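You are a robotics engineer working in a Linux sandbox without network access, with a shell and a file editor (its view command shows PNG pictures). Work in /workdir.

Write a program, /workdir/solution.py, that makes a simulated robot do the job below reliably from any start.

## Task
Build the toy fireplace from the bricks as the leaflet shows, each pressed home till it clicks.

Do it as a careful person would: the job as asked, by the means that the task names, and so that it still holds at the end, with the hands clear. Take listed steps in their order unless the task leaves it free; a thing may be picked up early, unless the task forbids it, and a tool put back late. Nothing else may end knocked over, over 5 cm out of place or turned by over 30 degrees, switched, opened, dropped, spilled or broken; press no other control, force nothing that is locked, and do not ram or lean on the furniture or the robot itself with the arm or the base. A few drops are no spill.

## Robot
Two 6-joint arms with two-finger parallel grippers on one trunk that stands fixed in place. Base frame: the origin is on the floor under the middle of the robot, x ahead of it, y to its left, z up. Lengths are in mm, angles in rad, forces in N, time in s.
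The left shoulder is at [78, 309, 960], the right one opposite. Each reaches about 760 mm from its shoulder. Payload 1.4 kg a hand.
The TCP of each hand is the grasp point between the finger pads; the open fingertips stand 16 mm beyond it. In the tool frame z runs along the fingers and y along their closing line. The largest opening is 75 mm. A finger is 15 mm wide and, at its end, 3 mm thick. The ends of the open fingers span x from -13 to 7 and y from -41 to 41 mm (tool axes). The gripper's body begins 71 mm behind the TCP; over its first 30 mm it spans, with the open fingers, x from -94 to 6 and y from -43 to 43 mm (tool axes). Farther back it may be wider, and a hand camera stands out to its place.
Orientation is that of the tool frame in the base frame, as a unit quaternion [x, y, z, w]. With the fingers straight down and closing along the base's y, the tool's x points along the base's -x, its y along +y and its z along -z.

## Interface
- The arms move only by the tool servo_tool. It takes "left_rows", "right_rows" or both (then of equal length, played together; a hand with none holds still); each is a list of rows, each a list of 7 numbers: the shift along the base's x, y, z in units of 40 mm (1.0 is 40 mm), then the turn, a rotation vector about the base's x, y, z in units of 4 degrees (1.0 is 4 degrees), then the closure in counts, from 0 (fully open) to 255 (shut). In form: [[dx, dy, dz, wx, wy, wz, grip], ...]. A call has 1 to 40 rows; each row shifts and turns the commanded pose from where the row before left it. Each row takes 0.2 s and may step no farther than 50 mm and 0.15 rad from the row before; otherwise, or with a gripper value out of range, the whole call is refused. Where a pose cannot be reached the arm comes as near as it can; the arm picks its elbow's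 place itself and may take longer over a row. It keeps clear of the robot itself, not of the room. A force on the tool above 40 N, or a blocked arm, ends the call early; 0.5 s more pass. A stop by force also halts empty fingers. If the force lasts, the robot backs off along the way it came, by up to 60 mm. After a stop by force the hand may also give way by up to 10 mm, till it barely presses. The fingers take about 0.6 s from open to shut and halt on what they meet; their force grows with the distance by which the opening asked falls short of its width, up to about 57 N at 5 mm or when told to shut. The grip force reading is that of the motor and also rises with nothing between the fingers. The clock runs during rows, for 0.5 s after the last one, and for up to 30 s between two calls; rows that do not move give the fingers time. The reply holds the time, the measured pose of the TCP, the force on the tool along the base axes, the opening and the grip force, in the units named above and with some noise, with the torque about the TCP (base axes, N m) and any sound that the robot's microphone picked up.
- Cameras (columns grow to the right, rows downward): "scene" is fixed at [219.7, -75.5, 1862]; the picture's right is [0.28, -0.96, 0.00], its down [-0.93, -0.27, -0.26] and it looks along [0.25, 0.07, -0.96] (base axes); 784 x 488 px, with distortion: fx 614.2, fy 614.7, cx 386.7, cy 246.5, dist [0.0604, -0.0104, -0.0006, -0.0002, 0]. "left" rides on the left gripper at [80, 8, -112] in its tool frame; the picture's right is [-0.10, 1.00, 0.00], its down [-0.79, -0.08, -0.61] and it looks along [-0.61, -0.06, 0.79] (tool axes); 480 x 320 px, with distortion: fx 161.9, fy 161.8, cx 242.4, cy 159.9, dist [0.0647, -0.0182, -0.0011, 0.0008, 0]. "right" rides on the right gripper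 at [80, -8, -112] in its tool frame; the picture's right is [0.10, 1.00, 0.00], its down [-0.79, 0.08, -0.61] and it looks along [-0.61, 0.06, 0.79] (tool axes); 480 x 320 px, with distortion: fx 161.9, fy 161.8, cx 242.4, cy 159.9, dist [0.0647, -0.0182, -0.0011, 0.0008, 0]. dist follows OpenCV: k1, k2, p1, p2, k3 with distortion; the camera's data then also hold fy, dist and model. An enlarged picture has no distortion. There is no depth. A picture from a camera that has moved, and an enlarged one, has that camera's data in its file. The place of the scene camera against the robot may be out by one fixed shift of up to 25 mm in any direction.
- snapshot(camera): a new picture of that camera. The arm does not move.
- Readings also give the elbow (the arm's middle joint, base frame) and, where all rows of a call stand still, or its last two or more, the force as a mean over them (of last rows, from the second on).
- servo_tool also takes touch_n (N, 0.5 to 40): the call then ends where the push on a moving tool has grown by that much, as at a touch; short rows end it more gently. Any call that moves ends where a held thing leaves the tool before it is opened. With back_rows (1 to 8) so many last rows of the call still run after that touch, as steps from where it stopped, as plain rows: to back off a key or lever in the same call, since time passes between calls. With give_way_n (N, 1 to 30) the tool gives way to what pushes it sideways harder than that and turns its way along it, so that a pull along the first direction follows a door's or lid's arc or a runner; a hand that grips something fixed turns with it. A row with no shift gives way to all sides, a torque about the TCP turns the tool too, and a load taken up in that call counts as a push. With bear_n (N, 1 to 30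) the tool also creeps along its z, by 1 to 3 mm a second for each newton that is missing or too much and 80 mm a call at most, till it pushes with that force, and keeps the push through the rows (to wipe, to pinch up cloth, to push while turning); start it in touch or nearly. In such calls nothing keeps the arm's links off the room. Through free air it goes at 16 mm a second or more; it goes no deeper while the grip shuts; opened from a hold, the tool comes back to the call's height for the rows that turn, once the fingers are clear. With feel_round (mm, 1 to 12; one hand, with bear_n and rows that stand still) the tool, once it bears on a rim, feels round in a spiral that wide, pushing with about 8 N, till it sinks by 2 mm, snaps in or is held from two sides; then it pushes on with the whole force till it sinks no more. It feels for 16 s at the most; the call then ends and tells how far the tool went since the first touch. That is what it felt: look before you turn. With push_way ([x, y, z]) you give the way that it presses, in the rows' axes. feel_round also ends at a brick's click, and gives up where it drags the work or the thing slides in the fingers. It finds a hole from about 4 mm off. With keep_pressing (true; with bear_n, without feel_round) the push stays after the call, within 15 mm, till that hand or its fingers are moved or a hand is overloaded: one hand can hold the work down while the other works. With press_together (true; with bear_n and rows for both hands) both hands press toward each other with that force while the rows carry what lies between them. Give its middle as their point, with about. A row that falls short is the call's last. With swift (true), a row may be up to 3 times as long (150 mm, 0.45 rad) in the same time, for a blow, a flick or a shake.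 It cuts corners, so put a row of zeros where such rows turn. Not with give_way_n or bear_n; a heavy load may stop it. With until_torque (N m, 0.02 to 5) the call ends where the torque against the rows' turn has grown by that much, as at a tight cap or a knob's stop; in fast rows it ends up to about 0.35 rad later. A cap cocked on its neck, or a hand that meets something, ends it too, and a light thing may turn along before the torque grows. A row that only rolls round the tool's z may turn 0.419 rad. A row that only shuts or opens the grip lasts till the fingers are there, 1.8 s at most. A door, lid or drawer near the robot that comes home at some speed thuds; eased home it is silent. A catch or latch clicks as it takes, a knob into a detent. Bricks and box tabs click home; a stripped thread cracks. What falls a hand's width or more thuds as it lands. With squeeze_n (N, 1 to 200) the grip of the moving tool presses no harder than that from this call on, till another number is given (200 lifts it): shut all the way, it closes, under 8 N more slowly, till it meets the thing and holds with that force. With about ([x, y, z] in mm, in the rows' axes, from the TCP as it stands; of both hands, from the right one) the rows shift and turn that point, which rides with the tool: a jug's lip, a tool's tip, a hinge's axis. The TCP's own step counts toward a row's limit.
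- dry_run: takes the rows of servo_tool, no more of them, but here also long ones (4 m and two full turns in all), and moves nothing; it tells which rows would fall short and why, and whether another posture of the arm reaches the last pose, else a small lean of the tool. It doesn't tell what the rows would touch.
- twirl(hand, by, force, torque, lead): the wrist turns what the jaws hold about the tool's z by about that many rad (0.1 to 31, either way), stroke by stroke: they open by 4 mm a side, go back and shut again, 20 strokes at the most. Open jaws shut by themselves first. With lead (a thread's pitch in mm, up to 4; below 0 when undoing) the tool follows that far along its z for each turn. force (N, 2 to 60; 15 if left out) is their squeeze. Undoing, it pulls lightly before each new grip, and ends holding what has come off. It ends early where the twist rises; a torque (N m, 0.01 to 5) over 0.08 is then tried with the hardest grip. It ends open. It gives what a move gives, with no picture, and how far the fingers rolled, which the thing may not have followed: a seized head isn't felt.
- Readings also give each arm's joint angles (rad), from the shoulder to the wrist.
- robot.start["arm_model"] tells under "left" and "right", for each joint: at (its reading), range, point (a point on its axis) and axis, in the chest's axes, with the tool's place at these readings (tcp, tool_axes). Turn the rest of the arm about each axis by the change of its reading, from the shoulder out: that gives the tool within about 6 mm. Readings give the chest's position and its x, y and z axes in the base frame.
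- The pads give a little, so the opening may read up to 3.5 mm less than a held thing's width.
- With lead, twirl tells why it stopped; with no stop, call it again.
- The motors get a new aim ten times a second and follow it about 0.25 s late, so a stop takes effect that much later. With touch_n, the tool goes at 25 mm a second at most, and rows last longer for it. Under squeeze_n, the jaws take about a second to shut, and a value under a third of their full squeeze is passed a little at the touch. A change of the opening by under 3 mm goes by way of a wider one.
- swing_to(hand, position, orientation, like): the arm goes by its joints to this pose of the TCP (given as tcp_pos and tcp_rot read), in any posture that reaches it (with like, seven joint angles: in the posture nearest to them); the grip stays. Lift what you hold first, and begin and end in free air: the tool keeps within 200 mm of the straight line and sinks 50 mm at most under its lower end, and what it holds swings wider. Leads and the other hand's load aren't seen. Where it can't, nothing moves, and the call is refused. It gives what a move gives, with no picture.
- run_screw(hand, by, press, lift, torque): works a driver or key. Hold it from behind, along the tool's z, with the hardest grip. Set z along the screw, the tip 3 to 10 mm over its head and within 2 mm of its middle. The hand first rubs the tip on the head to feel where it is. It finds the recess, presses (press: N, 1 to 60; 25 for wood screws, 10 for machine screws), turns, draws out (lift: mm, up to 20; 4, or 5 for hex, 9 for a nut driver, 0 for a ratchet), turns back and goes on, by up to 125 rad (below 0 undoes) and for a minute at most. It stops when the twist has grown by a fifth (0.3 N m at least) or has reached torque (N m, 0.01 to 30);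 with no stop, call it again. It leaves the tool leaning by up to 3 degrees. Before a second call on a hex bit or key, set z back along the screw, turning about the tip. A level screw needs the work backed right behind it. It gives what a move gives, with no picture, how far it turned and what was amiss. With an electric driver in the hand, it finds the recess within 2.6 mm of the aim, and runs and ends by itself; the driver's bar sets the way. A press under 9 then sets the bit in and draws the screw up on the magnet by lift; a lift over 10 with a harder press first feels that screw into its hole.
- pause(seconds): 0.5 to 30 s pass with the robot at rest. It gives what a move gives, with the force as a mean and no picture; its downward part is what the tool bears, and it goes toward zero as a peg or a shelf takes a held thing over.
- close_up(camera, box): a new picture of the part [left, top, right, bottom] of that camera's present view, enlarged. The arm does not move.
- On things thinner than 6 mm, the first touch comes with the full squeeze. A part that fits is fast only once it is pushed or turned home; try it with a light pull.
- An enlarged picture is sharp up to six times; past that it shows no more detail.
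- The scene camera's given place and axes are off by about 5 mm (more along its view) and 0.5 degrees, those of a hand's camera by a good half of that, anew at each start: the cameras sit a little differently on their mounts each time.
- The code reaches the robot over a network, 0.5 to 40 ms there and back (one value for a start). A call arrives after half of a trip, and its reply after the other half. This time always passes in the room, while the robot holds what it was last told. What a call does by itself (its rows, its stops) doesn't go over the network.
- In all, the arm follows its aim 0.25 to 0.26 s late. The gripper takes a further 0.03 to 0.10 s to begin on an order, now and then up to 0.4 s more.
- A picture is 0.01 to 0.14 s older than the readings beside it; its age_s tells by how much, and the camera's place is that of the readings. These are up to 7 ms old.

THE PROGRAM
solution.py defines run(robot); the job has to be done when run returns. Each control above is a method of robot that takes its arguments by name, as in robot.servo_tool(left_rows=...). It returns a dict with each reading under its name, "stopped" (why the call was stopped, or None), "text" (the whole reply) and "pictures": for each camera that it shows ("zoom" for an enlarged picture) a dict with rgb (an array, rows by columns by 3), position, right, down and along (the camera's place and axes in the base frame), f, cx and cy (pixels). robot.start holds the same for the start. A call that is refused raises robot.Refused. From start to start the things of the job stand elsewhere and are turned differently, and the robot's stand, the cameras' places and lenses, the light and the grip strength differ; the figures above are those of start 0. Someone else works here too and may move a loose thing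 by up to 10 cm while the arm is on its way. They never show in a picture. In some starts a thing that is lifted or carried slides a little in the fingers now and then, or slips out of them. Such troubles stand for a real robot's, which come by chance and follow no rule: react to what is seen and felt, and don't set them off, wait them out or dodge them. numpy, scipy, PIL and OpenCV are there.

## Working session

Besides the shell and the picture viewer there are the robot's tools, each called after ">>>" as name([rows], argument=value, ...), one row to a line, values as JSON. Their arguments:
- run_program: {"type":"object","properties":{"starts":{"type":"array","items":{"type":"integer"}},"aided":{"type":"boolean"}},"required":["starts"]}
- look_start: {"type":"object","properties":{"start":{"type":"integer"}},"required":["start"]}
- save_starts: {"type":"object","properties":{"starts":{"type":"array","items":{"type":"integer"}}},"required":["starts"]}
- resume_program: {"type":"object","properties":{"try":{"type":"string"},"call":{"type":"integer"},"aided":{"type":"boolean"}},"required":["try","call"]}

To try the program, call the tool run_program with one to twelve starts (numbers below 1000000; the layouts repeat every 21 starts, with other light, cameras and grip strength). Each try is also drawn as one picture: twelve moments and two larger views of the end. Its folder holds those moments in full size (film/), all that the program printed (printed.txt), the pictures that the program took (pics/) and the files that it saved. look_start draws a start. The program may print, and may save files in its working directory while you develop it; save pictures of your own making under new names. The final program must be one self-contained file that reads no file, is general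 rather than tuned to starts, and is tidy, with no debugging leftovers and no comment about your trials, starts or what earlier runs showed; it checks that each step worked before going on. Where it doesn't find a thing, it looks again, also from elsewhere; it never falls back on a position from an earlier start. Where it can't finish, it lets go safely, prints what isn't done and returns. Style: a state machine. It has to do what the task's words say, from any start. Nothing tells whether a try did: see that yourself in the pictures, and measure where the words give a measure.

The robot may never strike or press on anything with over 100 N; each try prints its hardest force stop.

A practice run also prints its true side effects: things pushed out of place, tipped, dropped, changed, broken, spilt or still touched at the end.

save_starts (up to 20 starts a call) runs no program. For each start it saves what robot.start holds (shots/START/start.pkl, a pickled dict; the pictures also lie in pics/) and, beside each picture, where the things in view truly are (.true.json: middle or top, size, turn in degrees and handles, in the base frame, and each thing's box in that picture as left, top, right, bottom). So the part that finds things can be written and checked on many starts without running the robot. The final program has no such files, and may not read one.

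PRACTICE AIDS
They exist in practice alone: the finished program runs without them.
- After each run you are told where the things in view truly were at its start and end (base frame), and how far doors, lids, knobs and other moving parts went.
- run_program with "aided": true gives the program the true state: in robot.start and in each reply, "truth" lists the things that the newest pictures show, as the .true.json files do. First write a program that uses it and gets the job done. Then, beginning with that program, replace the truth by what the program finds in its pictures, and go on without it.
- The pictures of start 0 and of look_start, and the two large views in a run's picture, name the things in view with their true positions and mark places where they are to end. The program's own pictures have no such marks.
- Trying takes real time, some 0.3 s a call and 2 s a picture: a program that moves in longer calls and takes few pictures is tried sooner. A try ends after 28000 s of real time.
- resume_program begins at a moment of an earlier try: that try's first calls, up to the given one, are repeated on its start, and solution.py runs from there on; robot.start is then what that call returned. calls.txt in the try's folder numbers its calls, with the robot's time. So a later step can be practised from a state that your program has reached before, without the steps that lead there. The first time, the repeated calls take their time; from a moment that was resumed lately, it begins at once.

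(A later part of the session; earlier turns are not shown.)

```bash
cd /workdir && cat src/c_vision.py
```

```text
# ---------------------------------------------------------------- fitting models to pictures

# How far a pose may stray from its guess: along and about each axis (mm, rad).
STEADY = np.array([0.7, 0.7, 0.7, 0.01, 0.01, 0.01])
LOOSE = np.array([8, 8, 8, 0.2, 0.2, 0.2])


class Picture:
    """An enlarged picture, which has no distortion."""

    def __init__(self, data):
        self.rgb = np.ascontiguousarray(data["rgb"])
        self.f, self.centre = float(data["f"]), np.array([data["cx"], data["cy"]]) - 0.5
        self.lens = np.array([[self.f, 0, self.centre[0]], [0, self.f, self.centre[1]], [0, 0, 1]])
        self.size = np.array(self.rgb.shape[1::-1])
        axes = Rotation.from_matrix(np.c_[data["right"], data["down"], data["along"]]).as_matrix()
        self.read = pose(data["position"], axes)
        self.soft = cv2.GaussianBlur(self.rgb.astype(np.float32), (0, 0), 0.7) + 20
        self._maps = None

    def shrunk(self, scale):
        rgb = cv2.resize(self.rgb, None, fx=scale, fy=scale, interpolation=cv2.INTER_AREA)
        (cx, cy), (right, down, along, position) = (self.centre + 0.5) * scale, self.read[:3].T
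        return Picture(dict(rgb=rgb, f=self.f * scale, cx=cx, cy=cy, right=right, down=down, along=along, position=position))

    def edge_maps(self):
        """For eight directions of the normal, how plain an edge each pixel has."""
        if self._maps is None:
            dx, dy = (cv2.Sobel(np.log(self.soft), cv2.CV_32F, *way) / 8 for way in ((1, 0), (0, 1)))
            xx, yy, xy = (dx * dx).mean(2), (dy * dy).mean(2), (dx * dy).mean(2)
            power = xx + yy + 1e-12
            plain = power / (power + 0.022 ** 2)
            maps = [plain * np.clip(((xx - yy) * np.cos(a) + 2 * xy * np.sin(a)) / power, -0.2, 1)
                    for a in np.arange(8, dtype=np.float32) * np.float32(np.pi / 4)]
            self._maps = np.array([cv2.GaussianBlur(m, (0, 0), 1.0) for m in maps])
            self._maps[:, [0, -1]] = self._maps[:, :, [0, -1]] = 0
        return self._maps

    def project(self, points):
        return self.centre + self.f * points[..., :2] / np.maximum(points[..., 2:], 1)

    def rays(self, pixels):
        flat = (np.asarray(pixels, float) - self.centre) / self.f
        return np.concatenate([flat, np.ones_like(flat[..., :1])], -1)

    def shows(self, pixels, border=2):
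        return ((pixels > border) & (pixels < self.size - 1 - border)).all(-1)

    def slopes(self, pixels, normals, offsets):
        """The strength of an edge across each normal, at each offset along it."""
        along = normals[:, ::-1] * (-1, 1)
        change = level = 0
        for side, way in itertools.product((-1.3, 0, 1.3), (-1, 1)):
            at = (pixels + side * along)[:, None] + (offsets + way * 0.75)[None, :, None] * normals[:, None]
            value = cv2.remap(self.soft, at.astype(np.float32), None, cv2.INTER_LINEAR, borderMode=cv2.BORDER_REPLICATE)
            change, level = change + way * value / 3, level + value / 6
        return norm(change / level.mean(1, keepdims=True)) / np.sqrt(3)


class Outline:
    """Points on the edges of a body that a picture should show; T takes the body's frame to the camera's."""

    def __init__(self, picture, edges, owner=None, on_stud=None):
        self.picture, self.points, self.tangents, self.owner = picture, edges[:, :3], edges[:, 3:], owner
        self.on_stud = np.zeros(len(edges), bool) if on_stud is None else on_stud

    def __len__(self):
        return len(self.points)

    def drawn(self, T):
        """The edge points in the camera's frame, their pixels, and the edges' normals in the picture."""
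        seen = carry(T, self.points)
        pixels = self.picture.project(seen)
        along = unit(self.picture.project(seen + 0.1 * self.tangents @ T[:3, :3].T) - pixels)
        return seen, pixels, along[:, ::-1] * (-1, 1)

    def match(self, pixels, normals, reach):
        """For each point, the offset of the likeliest edge along its normal, and how plain that edge is."""
        step = 0.5 if reach < 4 else 1.0
        offsets = np.arange(-np.ceil(reach) - step, np.ceil(reach) + 1.5 * step, step)
        s = self.picture.slopes(pixels, normals, offsets)
        before, here, after = s[:, :-2], s[:, 1:-1], s[:, 2:]
        plain = here ** 2 / (here ** 2 + 0.03 ** 2) * ((here >= before) & (here > after))
        best = (plain * np.sqrt(here) * np.exp(-(offsets[1:-1] / reach) ** 2)).argmax(1)
        pick = np.arange(len(s)), best
        bend = np.minimum(before[pick] - 2 * here[pick] + after[pick], -1e-9)
        return offsets[1:-1][best] + step * np.clip((before[pick] - after[pick]) / (2 * bend), -0.5, 0.5), plain[pick]

    def support(self, T):
        """For each point, from 0 to 1, how well the picture bears it out."""
        _, pixels, normals = self.drawn(T)
        offset, plain = self.match(pixels, normals, 2)
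        return plain * np.exp(-0.5 * (offset / 1.0) ** 2)

    def refine(self, T, reaches, spread, prior=None):
        """Draws the edges onto the picture's. The spread (mm, rad) ties the pose to the prior."""
        prior = T if prior is None else prior
        stiffness = np.diag(1 / np.asarray(spread, float) ** 2)
        for reach in reaches:
            seen, pixels, normals = self.drawn(T)
            offset, plain = self.match(pixels, normals, reach)
            pull = np.c_[normals, -dot(normals, seen[:, :2]) / seen[:, 2]] * (self.picture.f / seen[:, 2:])
            pull = pull @ T[:3, :3]
            J = np.c_[pull, np.cross(self.points, pull)]
            strayed, change = to_twist(inv(prior) @ T), np.zeros(6)
            for scale in (reach / 2, reach / 3, reach / 4):
                scale = max(scale, 0.6)
                weight = plain / (1 + ((offset - J @ change) / scale) ** 2) / (3 * scale) ** 2
                self.information = J.T @ (J * weight[:, None]) + stiffness
                change = np.linalg.solve(self.information, J.T @ (weight * offset) - stiffness @ strayed)
            T = T @ from_twist(change)
        return T

    def search(self, *grid, **options):
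        return [T for _, T in self.rank(*grid, **options)]

    def rank(self, T, span, step, turns=(0,), axes=(0, 1, 5), count=1):
        """The best scores and poses on a grid of shifts along two axes and turns about a third (as in a twist)."""
        maps = self.picture.edge_maps()
        grid = np.arange(-int(span / step), int(span / step) + 1) * step
        shifts = np.stack(np.meshgrid(grid, grid, indexing="ij"), -1).reshape(-1, 2).astype(np.float32)
        chosen = np.concatenate([group[np.linspace(0, len(group) - 1, min(len(group), 170)).astype(int)]
                                 for group in (np.flatnonzero(self.on_stud), np.flatnonzero(~self.on_stud))])
        found = []
        for angle in turns:
            spun = from_twist(np.eye(6)[axes[2]] * angle)
            seen, _, normals = (values[chosen] for values in self.drawn(T @ spun))
            ways = np.round(np.arctan2(normals[:, 1], normals[:, 0]) / np.pi * len(maps)).astype(int) % len(maps)
            moved = seen.astype(np.float32) + (shifts @ T[:3, list(axes[:2])].T.astype(np.float32))[:, None]
            u, v = np.clip(self.picture.project(moved) + 0.5, 0, self.picture.size - 1).astype(int).T
            score = maps[ways[:, None], v, u].mean(0)
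            peaks = np.flatnonzero(score >= cv2.dilate(score.reshape(len(grid), -1), np.ones((5, 5))).ravel())
            for k in peaks[np.argsort(-score[peaks])[:count]]:
                found.append((score[k], T @ pose(shifts[k] @ np.eye(3)[list(axes[:2])]) @ spun))
        return sorted(found, key=lambda item: -item[0])[:count]


def edges_toward(shape, eye):
    """The edges of a brick that depend on where it is seen from."""
    sides = np.outer((-1, 1), unit(np.cross(eye, UP)))
    edges = [shape.underside] * int(eye[2] < 0)
    if shape.form == "round":
        edges += [line_samples(foot, foot + UP * shape.height, 0.8) for foot in sides * shape.half[0]]
    if unit(eye)[2] < 0.3:
        edges += [line_samples(foot, foot + UP * STUD_HEIGHT) for side in sides for foot in shape.studs + side * STUD_RADIUS]
    return edges


def trace(picture, parts, T, screens=(), margin=1.5):
    """The outline of rigidly joined bricks, (shape, place) each; T takes their frame to the camera's."""
    eye = inv(T)[:3, 3]
    edges, owner, on_stud = [], [], []
    for index, (shape, place) in enumerate(parts):
        own = np.vstack([shape.edges] + edges_toward(shape, carry(inv(place), eye)))
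        flags = np.r_[shape.on_stud, np.zeros(len(own) - len(shape.edges), bool)]
        edges.append(np.c_[carry(place, own[:, :3]), own[:, 3:] @ place[:3, :3].T])
        owner.append(np.full(len(own), index))
        on_stud.append(flags)
    edges, owner, on_stud = np.vstack(edges), np.concatenate(owner), np.concatenate(on_stud)
    seen = carry(T, edges[:, :3])
    keep = np.flatnonzero((seen[:, 2] > 20) & picture.shows(picture.project(seen), 4))
    bodies = [(solid.moved(T @ place), -0.12) for shape, place in parts for solid in shape.solids]
    for solid, grown in [(screen, margin) for screen in screens] + bodies:
        keep = keep[~solid.hides(seen[keep], grown)]
    studs = np.vstack([carry(place, shape.studs) for shape, place in parts])
    keep = keep[~behind_studs(edges[keep, :3], eye, studs)]
    return Outline(picture, edges[keep], owner[keep], on_stud[keep])


def behind_studs(points, eye, studs):
    hidden = np.zeros(len(points), bool)
    for level in np.unique(studs[:, 2].round(1)):
        row, rays = studs[np.abs(studs[:, 2] - level) < 0.1], eye - points
        ends = (level + np.array([0, STUD_HEIGHT - 0.2]) - points[:, 2:]) / (rays[:, 2:] + 1e-9)
        first, last = np.sort(np.clip(ends, 0, 1)).T
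        near = np.flatnonzero((first < last) & (points[:, 2] > level - 25))
        run, to = rays[near, None, :2], row[:, :2] - points[near, None, :2]
        along = np.clip(dot(to, run) / np.maximum(dot(run, run), 1e-9), first[near, None], last[near, None])
        hidden[near] |= (norm(to - along[..., None] * run) < STUD_RADIUS - 0.1).any(1)
    return hidden


def fingertip_edges(side, width):
    """The outline of the end of one finger as the hand's camera sees it, in the tool frame."""
    strokes = [((6, 2.9, 14.5), (6, 7.6, -11.5), 1.0), ((6, 0.7, 16), (6, 2.2, 16), 0.1),
               ((5, 0, 16.3), (-6, 0, 16.3), 0.5)]
    place = lambda p: np.array([p[0], side * (width / 2 + p[1]), p[2]])
    return np.vstack([line_samples(place(a), place(b), spacing) for a, b, spacing in strokes])


def find_fingers(picture, mount, width):
    """The camera's true pose on the hand, from where it sees the fingertips; None if they are not plain."""
    T, rows, sums = inv(mount), [], []
    for side in (-1, 1):
        outline = Outline(picture, fingertip_edges(side, width))
        tip = np.array([6, side * (width / 2 + 1.5), 16])
        ray = unit(carry(outline.search(T, 9, 0.2)[0], tip))
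        across = np.eye(3) - np.outer(ray, ray)
        rows.append(across)
        sums.append(-across @ T[:3, :3] @ tip)
    T = pose(np.linalg.lstsq(np.vstack(rows), np.concatenate(sums), rcond=None)[0], T[:3, :3])
    outline = Outline(picture, np.vstack([fingertip_edges(side, width) for side in (-1, 1)]))
    T = outline.refine(T, (5, 3, 2, 2), (3, 3, 3, 0.003, 1e-4, 0.003))
    if outline.support(T).mean() > 0.6 and norm(inv(T)[:3, 3] - mount[:3, 3]) < 14:
        return inv(T)
    return None


def green_mask(rgb):
    r, g, b = np.moveaxis(cv2.GaussianBlur(rgb, (0, 0), 1).astype(np.float32), 2, 0)
    mask = ((g > 1.25 * r + 3) & (g > 1.3 * b + 3) & (g * g > 2.2 * r * b)).astype(np.uint8)
    return cv2.morphologyEx(mask, cv2.MORPH_CLOSE, np.ones((3, 3)))


def on_level(picture, camera, pixels, z):
    """Where the rays through the pixels meet the level z."""
    rays = picture.rays(pixels) @ camera[:3, :3].T
    return camera[:3, 3] + rays * ((z - camera[2, 3]) / np.minimum(rays[..., 2:], -1e-3))


def find_base(picture, camera, screens):
    """The bare base plate's pose in the camera's frame, from its colour and corners; None if not seen."""
    count, labels, stats, _ = cv2.connectedComponentsWithStats(green_mask(picture.rgb))
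    level = camera[2, 3] - 300
    corners = np.c_[np.array([(-1, -1), (1, -1), (1, 1), (-1, 1)]) * (BASE.half + 1), np.full(4, 4.0)]
    for label in 1 + np.argsort(-stats[1:, cv2.CC_STAT_AREA])[:2]:
        hull = cv2.convexHull(cv2.findNonZero((labels == label).astype(np.uint8)))
        if len(hull) < 5:
            continue
        flat = on_level(picture, camera, hull[:, 0], level)[:, :2].astype(np.float32)
        middle, size, angle = cv2.minAreaRect(flat)
        if not 1.25 * min(size) < max(size) < 2.2 * min(size):
            continue
        T = inv(camera) @ shift(*middle, level) @ turn(z=(angle + 90 * (size[0] < size[1])) * DEG)
        T[:3, 3] *= (2 * BASE.half.sum() + 4) / sum(size)
        T = T @ shift(z=-4)
        quad = cv2.approxPolyN(hull.astype(np.float32), 4).reshape(-1, 2).astype(float)
        drawn = picture.project(carry(T, corners))
        quad = min((np.roll(quad[::way], k, 0) for k in range(4) for way in (1, -1)),
                   key=lambda q: norm(q - drawn).sum())
        _, spin, place = cv2.solvePnP(corners, quad, picture.lens, None, to_twist(T)[3:].copy(), T[:3, 3].copy(), True)
        for T in (from_twist(np.r_[place.ravel(), spin.ravel()]), T):
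            fit = fit_parts(picture, alone(BASE), T, screens, 5, (30, 30, 30, 0.3, 0.3, 0.3), (7, 6, 5, 4))
            if fit.quality > 0.7 and lean_of(camera @ fit.T) < 12 * DEG:
                return fit.T
    return None


class Fit:
    def __init__(self, T, outline):
        self.T, self.outline = T, outline
        self.support = outline.support(T) if len(outline) > 20 else np.zeros(len(outline))
        self.quality = self.support.mean() if len(outline) > 20 else 0.0


def fit_parts(picture, parts, T, screens, span, spread, reaches=(5, 4), turns=(0,), axes=(0, 1, 5), count=1):
    """Searches round the pose T, then refines the best finds; gives the one the picture bears out best."""
    outline = trace(picture, parts, T, screens)
    if len(outline) <= 20:
        return Fit(T, outline)
    if parts[0][0].form == "round":
        turns, spread = (0,), np.r_[spread[:5], 1e-4]
    step = max(1.5 * carry(T, outline.points)[:, 2].mean() / picture.f, span / 25)
    fits = []
    for start in outline.search(T, span, step, turns, axes, count) if span else [T]:
        guess = start
        for stage in (tuple(reaches) + (3,), (3, 2, 2, 1.5)):
            outline = trace(picture, parts, guess, screens)
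            if len(outline) > 20:
                guess = outline.refine(guess, stage, spread, start)
        fits.append(Fit(guess, outline))
    return best_of(fits)


def axes_across(direction):
    """The two shifts across a body's axis, the one nearest to the direction, and the turn about it (as in a twist)."""
    axis = np.abs(direction[:3]).argmax()
    return tuple(np.delete(np.arange(3), axis)) + (3 + axis,)


def best_of(fits):
    return max(fits, key=lambda fit: fit.quality)


def fit_model(picture, parts, T, screens, span, turns, count):
    """Fits the base plate with what is built on it. Its studs look alike, so the next rows are tried as well."""
    spread = (5, 5, 5, 0.02, 0.02, 0.05)
    fit = fit_parts(picture, parts, T, screens, span, spread, turns=np.arange(-turns, turns + 1) * 0.02, count=count)
    for _ in range(6):
        rival = best_of(Fit(T, trace(picture, parts, T, screens)) for T in [fit.T @ pose(v) for v in COMPASS * PITCH])
        if rival.quality < fit.quality + 0.02:
            break
        fit = fit_parts(picture, parts, rival.T, screens, 0, spread)
    return fit


def find_model(picture, camera, screens, parts, place):
    """The pose of the base plate near a place on the table, though the model hides some of it; None if not seen."""
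    pixels = np.argwhere(cv2.morphologyEx(green_mask(picture.rgb), cv2.MORPH_OPEN, np.ones((5, 5))))[:, ::-1]
    green = on_level(picture, camera, pixels, place[2] + PLATE)[:, :2]
    green, fits = green[norm(green - place[:2]) < 1.8 * BASE.radius].astype(np.float32), []
    if len(green) < 200:
        return None
    corners = cv2.approxPolyDP(cv2.convexHull(green), 2.5, True)[:, 0]
    for side in sorted(corners - np.roll(corners, 1, 0), key=norm)[:-4:-1]:
        for yaw in np.arctan2(side[1], side[0]) + np.arange(4) * np.pi / 2:
            own = corners @ turn(z=yaw)[:2, :2]
            low, high = own.max(0) - BASE.half, own.min(0) + BASE.half
            middles = [(a, b) if b > a + 8 else ((a + b) / 2,) * int(b > a - 15) for a, b in zip(low, high)]
            fits += [fit_parts(picture, parts, inv(camera) @ turn(z=yaw) @ shift(x, y, place[2]), screens, 14,
                               (9, 9, 9, 0.03, 0.03, 0.1), (7, 6, 5, 4), np.arange(-2, 3) * 0.03)
                     for x, y in itertools.product(*middles)]
        fit = fits and fit_model(picture, parts, best_of(fits).T, screens, 5, turns=1, count=2)
        if fit and fit.quality > 0.64:
            return camera @ fit.T
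    return None


def views_of(shape):
    """Poses that show a brick from all sides to an eye on the z axis, without those that its symmetry repeats."""
    for polar in np.arange(7.5, 180, 15) * DEG:
        count = max(1, round(shape.period * np.sin(polar) / (15 * DEG)))
        for k in range(count):
            yield turn(y=polar) @ turn(z=(k + 0.5) * shape.period / count) @ shift(*-shape.middle)


def find_any_way_up(picture, shape, place, screens):
    """Fits a brick that lies near the place (camera frame), however it is turned."""
    right = unit(np.cross(place, (0, 1, 0)))
    frame = pose(place, np.c_[right, np.cross(right, unit(place)), -unit(place)])
    size, finds = norm(shape.corners - shape.middle).max(), []
    pixel = 0.12 * size ** 0.6
    coarse, fine = (picture.shrunk(min(1, place[2] / picture.f / mm)) for mm in (pixel, 0.42))
    turns = np.linspace(0, 2 * np.pi, int(1.2 * size / pixel), endpoint=False)
    for view in views_of(shape):
        outline = trace(coarse, alone(shape), frame @ view)
        edges = np.c_[carry(view, outline.points), outline.tangents @ view[:3, :3].T][::len(outline) // 110 + 1]
        ranked = Outline(coarse, edges).rank(frame, 6 + size / 3, 1.5 * pixel, turns, count=2) if len(edges) else []
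        finds += [(score * len(outline) ** 0.4, T @ view) for score, T in ranked]
    starts = [T for _, T in sorted(finds, key=lambda find: -find[0])[:60]] or [frame]
    fits = [fit_parts(fine, alone(shape), T, screens, 0, LOOSE, (6, 5, 4, 4)) for T in starts]
    for _ in range(2):
        middle = best_of(fits).T @ shift(z=shape.height / 2)
        flips = [middle @ turn(*axis * k * 90 * DEG) @ shift(z=-shape.height / 2) for axis in np.eye(3) for k in range(4)]
        fits += [fit_parts(fine, alone(shape), T, screens, 3, LOOSE, (6, 5, 4, 4)) for T in flips]
    return best_of(fits)
```

```bash
cd /workdir && cat src/d_arm.py src/e_table.py
```

```text
# ---------------------------------------------------------------- one arm

WIDEST, TIP = 75.0, 16.0
TRUNK_FRONT = 150.0


def slab(*levels):
    return Solid([(x, y, z) for z, xs, ys in levels for x in xs for y in ys])


FINGER = (slab((TIP, (6.5, -7), (0, 3)), (-10, (6.5, -32), (0, 8))),
          slab((-10, (6.5, -32), (0, 8)), (-32, (6.5, -53), (0, 22)), (-68, (6.5, -88), (0, 25))))
PALM = slab((-66, (9, -95), (-62, 62)), (-101, (9, -95), (-62, 62)))
WRIST = slab((-101, (-9, -79), (-35, 35)), (-135, (20, -115), (-68, 68)), (-270, (20, -115), (-68, 68)))
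BOOM = slab((-98, (62, 108), (-28, 28)), (-145, (-10, 108), (-28, 28)))


def finger_solids(width):
    mirror = np.diag([1.0, -1, 1, 1])
    return [part.moved(side @ shift(y=width / 2)) for side in (np.eye(4), mirror) for part in FINGER]


def hand_corners(width):
    return np.vstack([solid.corners for solid in finger_solids(width)]
                     + [solid.corners * (1.06, 1.06, 1) for solid in (PALM, WRIST, BOOM)])


def backed_off(tool, rise):
    """The pose higher by the rise, by a way that takes neither finger toward what is between them."""
    way = UP - tool[:3, 1] * tool[2, 1]
    return pose(way * rise / max(way[2], 0.4)) @ tool


def clearance(tool, openings, points, level):
    """How far the hand, at these openings, keeps from the points and its body from the table."""
    near = carry(inv(tool), points)
    near[:, 1] = np.abs(near[:, 1])
    near = near[(near[:, 2] < TIP + 20) & (near[:, 1] < 90) & (np.abs(near[:, 0]) < np.minimum(70 - near[:, 2], 140))]
    gaps = [carry(tool, solid.corners)[:, 2].min() - level - 4 for solid in (PALM, WRIST, BOOM)]
    gaps += [solid.gap(near[near[:, 2] < -40]).min(initial=25) - 5 for solid in (PALM, WRIST, BOOM)]
    gaps += [part.gap(near - (0, width / 2, 0)).min(initial=20) for width in openings for part in FINGER]
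    return min(gaps)


def intrusion(tools):
    """How far the hand's body reaches into the space that is kept free before the robot's trunk."""
    rear = (tools[..., 0, :3] @ np.vstack([PALM.corners, BOOM.corners]).T).min(-1) + tools[..., 0, 3]
    return np.maximum(TRUNK_FRONT - rear, 0)


class Trouble(Exception):
    """A step did not work; the message says what was seen."""


class Arm:
    """One arm with its camera. Its poses are true ones, corrected for the errors of its readings."""

    # How large each error may be: the arm's seat, the joints' zeros, their sag, and the camera's mount.
    LIKELY = np.r_[[3] * 3, [0.3 * DEG] * 3, [1.5 * DEG] * 6, [0.7 * DEG] * 2, [2 * DEG] * 2, [3] * 3, [0.4 * DEG] * 3]
    STIFFNESS = np.array([300, 300, 300, 11, 11, 11]) * 1000.0

    def __init__(self, robot, side, sounds):
        self.robot, self.side, self.sounds = robot, side, sounds
        start = robot.start
        self.chain = Chain(start["arm_model"][side], pose(start["chest position"], np.array(start["chest axes"]).T))
        first = start["pictures"][side]
        self.view, self.bulge = Picture(first), np.array(first.get("dist", [0, 0]))[:2]
        self.mount = inv(self.chain.tool) @ self.view.read
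        self.mount[:3, 3] = 80, np.sign(self.mount[1, 3]) * 7.9, -111.6
        self.bias = (self.view.read @ inv(self.mount) - self.chain.tool)[:3, 3]
        self.eye = self.mount.copy()
        self.errors = np.zeros(len(self.LIKELY))
        self.outward = np.sign(self.chain.foot[1])
        self.opening, self.table_colour, self.missed = WIDEST, None, []
        self.note(start)
        self.aim = self.read

    def note(self, reply):
        axes = Rotation.from_quat(reply[self.side + "_tcp_rot"]).as_matrix()
        self.read = pose(reply[self.side + "_tcp_pos"] + self.bias, axes)
        self.width = reply[self.side + "_width"]
        self.force = np.array(reply[self.side + "_contact_force"])
        self.listen(reply)

    def listen(self, reply):
        self.sounds += re.findall("click|pop", str(reply.get("heard")))

    def camera_at(self, read, errors=None):
        e = self.errors if errors is None else errors
        q = self.chain.joints(read)
        _, points, axes = self.chain.forward(q)
        levers = dot(axes, np.cross(carry(read, (-44, 0, -100)) - points, -UP)) / 300
        bent = self.chain.forward(q + e[6:12] + np.r_[0, e[12:16], 0] * levers)[0]
        seat = shift(*self.chain.foot, self.chain.shoulder[1])
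        return seat @ from_twist(e[:6]) @ inv(seat) @ bent @ self.mount @ from_twist(e[16:])

    @property
    def camera(self):
        return self.camera_at(self.read)

    @property
    def tool(self):
        return self.camera @ inv(self.eye)

    def reading_for(self, tool):
        read = tool
        for _ in range(4):
            if self.chain.room(read) < -0.1:
                break
            read = read @ inv(self.camera_at(read) @ inv(self.eye)) @ tool
        return read

    def room(self, tools):
        """The joints' room at true poses, with a reserve that keeps the elbow well bent."""
        return self.chain.room(tools @ (self.eye @ inv(self.mount @ from_twist(self.errors[16:]))), self.errors[6:12], 9)

    def screens(self):
        """The hand's own parts, in its camera's frame."""
        return [solid.moved(inv(self.eye)) for solid in finger_solids(self.width) + [PALM]]

    def sees(self, place, radius):
        """Whether the camera has all round the place in view, and from high enough."""
        camera = self.camera
        ray, rim = place - camera[:3, 3], carry(inv(camera), place + radius * COMPASS)
        return norm(ray[:2]) < -1.3 * ray[2] and self.view.shows(self.view.project(rim), 14).all()

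    def enlarge(self, box):
        reply = self.robot.close_up(camera=self.side, box=np.round(box, 1).tolist())
        picture = Picture(reply["pictures"]["zoom"])
        self.read = picture.read @ inv(self.mount)
        self.listen(reply)
        return picture

    def look(self, points, least=40):
        """An enlarged picture that takes in the points (camera frame) as far as the view does."""
        flat = points[:, :2] / np.maximum(points[:, 2:], 0.4 * norm(points)[:, None])
        r2 = np.minimum(dot(flat, flat), 2.5)[:, None]
        pixels = self.view.centre + self.view.f * flat * (1 + self.bulge[0] * r2 + self.bulge[1] * r2 ** 2)
        low, high = np.clip([pixels.min(0), pixels.max(0)], 0, self.view.size)
        half = self.view.size * np.clip(((high - low) / self.view.size).max() / 2, least / self.view.size[0], 0.5)
        middle = np.clip((low + high) / 2, half, self.view.size - half)
        return self.enlarge(np.r_[middle - half, middle + half])

    def look_at(self, place, radius):
        return self.look(carry(inv(self.camera), place) + radius * np.vstack([COMPASS, UP / 2, -UP / 2]))

    def play(self, reads, rest=1, free=True):
        """Steps through the poses (as read), then stands for some rows.

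        In free air, the way the arm comes to rest off its command is learnt and allowed for in the next move.
        """
        closure = float(np.clip(255 * (1 - self.opening / WIDEST), 0, 255))
        rows = []
        for read in reads:
            step, spin = (read - self.aim)[:3, 3], to_twist(read @ inv(self.aim))[3:]
            count = int(max(norm(step) / 45, norm(spin) / 0.14)) + 1
            rows += [np.r_[step / 40 / count, spin / (4 * DEG) / count, closure].tolist()] * count
            self.aim = read
        rows += [[0.0] * 6 + [closure]] * rest
        for first in range(0, len(rows), 40):
            try:
                reply = self.robot.servo_tool(**{self.side + "_rows": rows[first:first + 40]})
            except self.robot.Refused as refusal:
                self.aim = self.read
                raise Trouble(str(refusal)) from None
            self.note(reply)
            if reply["stopped"] or (reads and "out of reach" in reply["text"]):
                self.missed += [] if reply["stopped"] else [self.aim]
                self.aim = self.read
                raise Trouble(reply["stopped"] or f"the {self.side} arm fell short")
        if free:
            self.aim = between(self.aim, self.read, 0.5 if norm((self.aim - self.read)[:3, 3]) < 5 else 1)

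    def follow(self, way, pace=40, **options):
        """Goes along a way of true poses, gathering speed at its start and easing in at its end."""
        way = [self.tool] + list(way)
        legs = [max(norm((b - a)[:3, 3]) / pace, norm(to_twist(b @ inv(a))[3:]) / 0.13, 1e-6)
                for a, b in zip(way, way[1:])]
        marks, steps = np.r_[0, np.cumsum(legs)], np.zeros(1)
        while steps.sum() < marks[-1]:
            rows = np.arange(len(steps) + 1.0)
            steps = np.minimum(np.minimum(0.4 + 0.35 * rows, 0.1 + 0.25 * rows[::-1]), 1)
        along = np.interp(np.cumsum(steps) / steps.sum() * marks[-1], marks, np.arange(len(way)))
        poses = [between(way[int(t)], way[int(t) + 1], t % 1) for t in np.minimum(along, len(legs) - 1e-9)]
        self.play([self.reading_for(tool) for tool in poses], **options)

    def raised(self, tool, height):
        """The pose lifted to the height, and drawn in toward the shoulder as far as the arm needs."""
        inward = np.r_[unit(self.chain.foot - tool[:2, 3]), 0]
        rise = max(0, height - tool[2, 3])
        tries = np.array([shift(*inward * pull + UP * rise * share) @ tool
                          for share in (1, 0.75, 0.5, 0.25) for pull in np.linspace(0, 1.5 * rise * share, 25)])
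        return next(iter(tries[self.room(tries) > min(0.05, self.room(tool))]), tool)

    def lift(self, rise, ahead=0.0):
        tool = self.tool
        way = [shift(x=ahead * share) @ backed_off(tool, rise * share) for share in (0.3, 0.65, 1)]
        self.follow([step if self.room(step) > 0.05 else self.raised(tool, step[2, 3]) for step in way], pace=15)

    def swing(self, end, height):
        """A way up to the height, round by an even turn of all joints, and down to the end."""
        a, b = self.raised(self.tool, height), self.raised(end, height)
        qa, qb = self.chain.joints(a), self.chain.joints(b)
        count = int(max(norm((b - a)[:3, 3]) / 20, np.abs(qb - qa).max() / 0.12)) + 2
        way = [a]
        for t in np.linspace(0, 1, count)[1:-1]:
            tool = self.raised(self.chain.forward(qa + (qb - qa) * t)[0], min(a[2, 3], b[2, 3]))
            way.append(shift(x=max(0, intrusion(tool) - (1 - t) * intrusion(a) - t * intrusion(b))) @ tool)
        return way + [b, end]

    def leaning(self, read, force, point):
        """The command with which the soft joints, standing at this pose, put the force on the point."""
        q = self.chain.joints(read)
        _, points, axes = self.chain.forward(q)
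        torques = dot(axes, np.cross(carry(read, point) - points, force))
        for share in (1, 0.8, 0.6, 0.4, 0.2, 0):
            command = self.chain.forward(q + torques / self.STIFFNESS * np.r_[1, 1, 1, share, share, share])[0]
            if self.chain.room(command) > 0.01:
                break
        return command

    def stroke(self, way):
        """Goes along a way of true poses, bearing down lightly with the fingertips."""
        self.play([self.leaning(self.reading_for(tool), -3 * UP, TIP * UP) for tool in way], free=False)

    def grip(self, opening, **options):
        self.opening = opening
        self.play([], rest=3, **options)


def fit_errors(sights, base):
    """Fits each arm's errors and the base plate's pose to sights of it: (arm, reading, pose in the camera)."""
    arms = list(dict.fromkeys(arm for arm, _, _ in sights))
    size = len(Arm.LIKELY)
    scale = np.array([1.2, 1.2, 1.5, 7 / DEG, 7 / DEG, 7 / DEG])
    level = lambda v: shift(*base[:3, 3] + v[:3]) @ turn(z=yaw_of(base) + v[3] * DEG)

    def misfit(sight, own, common):
        arm, read, seen = sight
        return to_twist(inv(level(common)) @ arm.camera_at(read, own * Arm.LIKELY) @ seen) * scale

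    x = np.zeros(size * len(arms) + 4)
    for round_ in range(4):
        tie = np.r_[np.ones(len(x) - 4), np.zeros(4)]
        A, b, misfits = np.diag(tie), -tie * x, []
        for sight in sights:
            used = np.r_[arms.index(sight[0]) * size + np.arange(size), len(x) - 4 + np.arange(4)]
            off = misfit(sight, *np.split(x[used], [size]))
            J = np.array([misfit(sight, *np.split(x[used] + d, [size])) - off for d in 0.01 * np.eye(size + 4)]).T * 100
            weight = 1 / (1 + dot(off, off) / 25) if round_ > 1 else 1
            A[np.ix_(used, used)] += weight * J.T @ J
            b[used] -= weight * J.T @ off
            misfits.append(norm(off))
        x += np.linalg.solve(A, b)
    for k, arm in enumerate(arms):
        arm.errors = x[k * size:(k + 1) * size] * Arm.LIKELY
    return level(x[-4:]), np.array(misfits)


# ---------------------------------------------------------------- the table and what lies on it

def tint(rgb):
    """A colour without its brightness."""
    logs = np.log(np.asarray(rgb, float) + 8)
    return logs - logs.mean(-1, keepdims=True)


def disc(radius):
    return cv2.getStructuringElement(cv2.MORPH_ELLIPSE, (2 * int(round(radius)) + 1,) * 2)


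def silhouette(picture, solids, grow=0):
    """The pixels that the solids (camera frame) cover."""
    mask = np.zeros(picture.rgb.shape[:2], np.uint8)
    for solid in solids:
        if solid.corners[:, 2].max() > 20:
            pixels = np.clip(picture.project(solid.corners), -30000, 30000)
            cv2.fillConvexPoly(mask, cv2.convexHull(pixels.round().astype(np.int32)), 1)
    return cv2.dilate(mask, disc(grow))


def colour_round(picture, T):
    """The table's colour round the base plate, which has the pose T in the camera's frame."""
    outer, inner = (silhouette(picture, [Solid(carry(T, BASE.corners * scale))]) for scale in (1.5, 1.15))
    return np.median(picture.rgb[outer > inner], 0)


def bare_table(picture, colour):
    """The pixels of the large smooth regions that have the table's tint."""
    logs = np.log(cv2.GaussianBlur(picture.soft, (0, 0), 0.9))
    steep = np.sqrt(sum(cv2.Sobel(logs, cv2.CV_32F, *way) ** 2 for way in ((1, 0), (0, 1))).mean(2)) / 8
    off = norm(tint(cv2.GaussianBlur(picture.rgb, (0, 0), 1.5)) - tint(colour))
    smooth = cv2.morphologyEx(((steep < 0.028) & (off < 0.14)).astype(np.uint8), cv2.MORPH_OPEN, disc(2))
    count, labels, stats, _ = cv2.connectedComponentsWithStats(smooth, connectivity=4)
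    large = [k for k in range(1, count) if stats[k, cv2.CC_STAT_AREA] > 3000 and np.median(off[labels == k]) < 0.07]
    return cv2.dilate(np.isin(labels, large).astype(np.uint8), disc(1))


def bare_and_colour(picture, colour):
    """The pixels of the bare table, and its colour in this picture."""
    bare = bare_table(picture, colour) > 0
    return bare, np.median(picture.rgb[bare], 0) if bare.any() else colour


def unlikeness(rgb, table, shape):
    """How far colours are from a brick's, going by the table's colour; under 1 they may be the brick's."""
    brightness = np.log((rgb.mean(-1) + 8) / (table.mean() + 8))
    off = np.hypot(norm(tint(rgb) - tint(table) - shape.colour[:3]), 0.4 * (brightness - shape.colour[3]))
    return off / (0.15 + 0.2 * norm(shape.colour))


def coloured_like(shape, picture, colour):
    bare, table = bare_and_colour(picture, colour)
    return ((unlikeness(picture.soft - 20, table, shape) < 1) & ~bare).astype(np.uint8)


class Piece:
    """A loose brick and its pose. It is fallen unless it stands upright on the table."""

    def __init__(self, shape, place, fallen=False):
        self.shape, self.place, self.fallen, self.failures = shape, place, fallen, 0

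    @property
    def middle(self):
        return carry(self.place, self.shape.middle)


class Table:
    """A map of where the table's top was seen."""

    CELL, SIZE = 2.5, (480, 880)

    def __init__(self, level):
        self.level = level
        self.frame = shift(0, -self.CELL * self.SIZE[1] / 2, level) @ np.diag([self.CELL, self.CELL, 1, 1])
        self.top = self.bare = np.zeros(self.SIZE[::-1], np.uint8)
        self.fence, self.inset = np.zeros((0, 3)), np.zeros(self.top.shape)

    def places(self, mask):
        return carry(self.frame, np.c_[columns, rows, 0 * rows])

    def flat(self, picture, camera, mask):
        """A mask of the picture, laid on the map."""
        H = picture.lens @ (inv(camera) @ self.frame)[:3][:, [0, 1, 3]]
        ahead = H[2, 0] * np.arange(self.SIZE[0]) + H[2, 1] * np.arange(self.SIZE[1])[:, None] + H[2, 2] > 0
        return cv2.warpPerspective(mask, H, self.SIZE, flags=cv2.WARP_INVERSE_MAP | cv2.INTER_NEAREST) * ahead

    def add(self, pictures, camera, screens, colour, known):
        """Enters pictures from one place. Gives the middle and radius of each small patch that is not explained."""
        bare, hidden, viewed = (np.zeros_like(self.top) for _ in range(3))
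        solids = screens + [shape.hull.moved(inv(camera) @ place) for shape, place in known]
        for picture in pictures:
            hand = silhouette(picture, screens, 4)
            bare |= self.flat(picture, camera, bare_table(picture, colour) & ~hand)
            hidden |= self.flat(picture, camera, silhouette(picture, solids, 4))
            viewed |= self.flat(picture, camera, 1 - hand)
        self.top, self.bare = self.top | bare, cv2.erode(bare, disc(2))
        patches = cv2.morphologyEx(bare, cv2.MORPH_CLOSE, disc(40 / self.CELL)) & viewed & ~bare & ~hidden
        count, labels = cv2.connectedComponents(cv2.morphologyEx(patches, cv2.MORPH_OPEN, disc(2)))
        found = [self.places(labels == k) for k in range(1, count)]
        return [(p.mean(0), norm(p - p.mean(0)).max()) for p in found if len(p) * self.CELL ** 2 > 200]

    def suspects(self, shape, pictures, camera, screens, colour):
        """Where the pictures show something of a brick's colour on the table, beside the screens; the likeliest first."""
        like = np.any([self.flat(picture, camera, coloured_like(shape, picture, colour) & ~silhouette(picture, screens, 3))
                       for picture in pictures], 0)
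        like = cv2.morphologyEx(like.astype(np.float32), cv2.MORPH_OPEN, disc(1))
        like *= cv2.dilate((self.inset > 0).astype(np.uint8), disc(30 / self.CELL))
        near, wide = (cv2.GaussianBlur(like, (0, 0), share * shape.radius / self.CELL) for share in (0.5, 1.3))
        peaks = (near >= cv2.dilate(near, disc(shape.radius / self.CELL))) & (near > 0.15)
        return self.places(peaks)[np.argsort((1.5 * wide - near)[peaks])]

    def lacks(self, piece, camera):
        """Whether the last pictures showed bare table where they should have shown the piece."""
        rays = carry(piece.place, piece.shape.skin) - camera[:3, 3]
        return self.bare[self.cells(camera[:3, 3] + rays * (self.level - camera[2, 3]) / rays[:, 2:])].mean() > 0.8

    def outline(self, base):
        """Finds the table's edges. All but the near one count as a fence: the leaflet or a wall may stand there."""
        corners = carry(np.linalg.inv(self.frame) @ base, BASE.corners * 1.3)[:, :2].astype(np.int32)
        cv2.fillConvexPoly(self.top, cv2.convexHull(corners), 1)
        top = cv2.morphologyEx(self.top, cv2.MORPH_CLOSE, disc(40 / self.CELL))
        labels = cv2.connectedComponents(top)[1]
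        top = (labels == labels[tuple(corners.mean(0).astype(int)[::-1])]).astype(np.uint8)
        self.inset = cv2.distanceTransform(top, cv2.DIST_L2, 5) * self.CELL
        soft = cv2.GaussianBlur(top.astype(np.float32), (0, 0), 8)
        rim = top > cv2.erode(top, disc(1))
        outward = -unit(np.stack(np.gradient(soft)[::-1] + (0 * soft,), -1)[rim])
        far = np.flatnonzero(outward[:, 0] > -0.5)[::3]
        self.fence = np.vstack([self.places(rim)[far] + height * (UP + 0.2 * outward[far] * (1, 0, 0))
                                for height in (5, 25, 50, 80, 110, 140, 170, 200, 230)])

    def cells(self, points):
        cells = carry(np.linalg.inv(self.frame), points)[..., :2].round().astype(int)
        cells = np.clip(cells, 0, np.array(self.SIZE) - 1)
        return cells[..., 1], cells[..., 0]


def find_studs(picture, T, span, screens):
    """The tops of the upright studs round the pose T (camera frame), in groups that lie on one grid."""
    outline = Outline(picture, np.vstack([ring_samples(0 * UP, r, 16) for r in (STUD_BORE, STUD_RADIUS)]))
    finds = outline.search(T, span, max(norm(T[:3, 3]) / picture.f, span / 110), count=60)
    finds = [outline.refine(find, (2, 2), (2, 2, 1e-3, 1e-4, 1e-4, 1e-4)) for find in finds]
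    hidden, studs = silhouette(picture, screens), []
    for support, stud in sorted(((outline.support(find).mean(), find[:3, 3]) for find in finds), key=lambda s: -s[0]):
        pixel = picture.project(stud)
        if (support > 0.62 and picture.shows(pixel) and not hidden[int(pixel[1]), int(pixel[0])]
                and all(norm(stud - other) > 10 for other in studs)):
            studs.append(stud)
    studs = np.reshape(studs, (-1, 3))
    count, labels = connected_components(np.abs(norm(studs[:, None] - studs) - PITCH) < 1.6)
    return [studs[labels == k] for k in range(count)]


def poses_on(shape, studs):
    """The upright poses of a shape that account for most of the studs (their tops), and for most of its own."""
    nearest = studs[np.abs(norm(studs - studs[0]) - PITCH).argmin()] - studs[0]
    own, found = shape.studs + UP * STUD_HEIGHT, []
    for yaw, first in itertools.product(np.arange(0, shape.period - 0.1, np.pi / 2), own):
        T = shift(*studs[0]) @ turn(z=np.arctan2(nearest[1], nearest[0]) + yaw) @ shift(*-first)
        mine, seen = np.nonzero(norm(carry(T, own)[:, None] - studs) < 5)
        if len(mine) >= max(0.6 * len(own), 0.65 * len(studs)):
            a, b = own[mine] - own[mine].mean(0), studs[seen] - studs[seen].mean(0)
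            spin = turn(z=np.arctan2(np.cross(a, b)[:, 2].sum(), dot(a, b).sum()))
            found.append((len(mine), shift(*studs[seen].mean(0)) @ spin @ shift(*-own[mine].mean(0))))
    return [T for count, T in found if count == max(count for count, _ in found)]


def identify(picture, camera, screens, colour, place, span):
    """The bricks that stand upright on the table within the span of the place."""
    table, view, found = bare_and_colour(picture, colour)[1], inv(camera), []
    for studs in find_studs(picture, view @ shift(*place + UP * 17), span, screens):
        rims = studs[:, None] + ring_samples(0 * UP, (STUD_BORE + STUD_RADIUS) / 2, 12)[:, :3] @ view[:3, :3].T
        columns, rows = np.clip(picture.project(rims.reshape(-1, 3)).round(), 0, picture.size - 1).astype(int).T
        rgb, options = np.median(picture.rgb[rows, columns], 0), []
        for shape in KINDS:
            unlike = unlikeness(rgb, table, shape)
            tops = on_level(picture, camera, picture.project(studs), place[2] + shape.height + STUD_HEIGHT)
            for T in poses_on(shape, tops) if unlike < 1 else ():
                fit = fit_parts(picture, alone(shape), view @ T, screens, 0, (4, 4, 4, 0.01, 0.01, 0.1), (4, 4))
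                if fit.quality > 0.59:
                    options.append(((fit.support - 0.5).sum() * (1 - 0.4 * unlike), shape, fit))
        if options:
            _, shape, fit = max(options, key=lambda option: option[0])
            surround = carry(fit.T, shape.hull.corners + 7 * unit(shape.hull.corners * (1, 1, 0)))
            if (picture.shows(picture.project(surround)).all()
                    and len(fit.outline) > 0.9 * len(trace(picture, alone(shape), fit.T))
                    and np.abs(carry(camera @ fit.T, shape.corners) - place)[:, :2].max() < span):
                found.append(Piece(shape, levelled(camera @ fit.T, place[2])))
    return found


def recognise(picture, camera, screens, colour, kinds, place, level):
    """The brick of one of the kinds that lies at the place, whichever way up, after how plain it is; else None."""
    fits = {kind: find_any_way_up(picture, kind, carry(inv(camera), place), screens) for kind in kinds}
    shape, fit = max(fits.items(), key=lambda item: (item[1].support - 0.6).sum())
    T = camera @ fit.T
    ray, height = (T - camera)[:3, 3], lowest(T, shape.hull.corners) - level
    if fit.quality < 0.75 or len(fit.outline) < 0.7 * len(trace(picture, alone(shape), fit.T)) or height < -7:
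        return None
    inside = picture.rgb[silhouette(picture, [solid.moved(fit.T) for solid in shape.solids]) > 0]
    if np.mean(unlikeness(inside, bare_and_colour(picture, colour)[1], shape) < 1) < 0.25:
        return None
    if height < 5.5:
        T = pose(-ray * height / ray[2]) @ T
    upright = height < 5.5 and lean_of(T) < 6 * DEG
    return fit.quality, Piece(shape, levelled(T, level)) if upright else Piece(shape, T, fallen=True)
```

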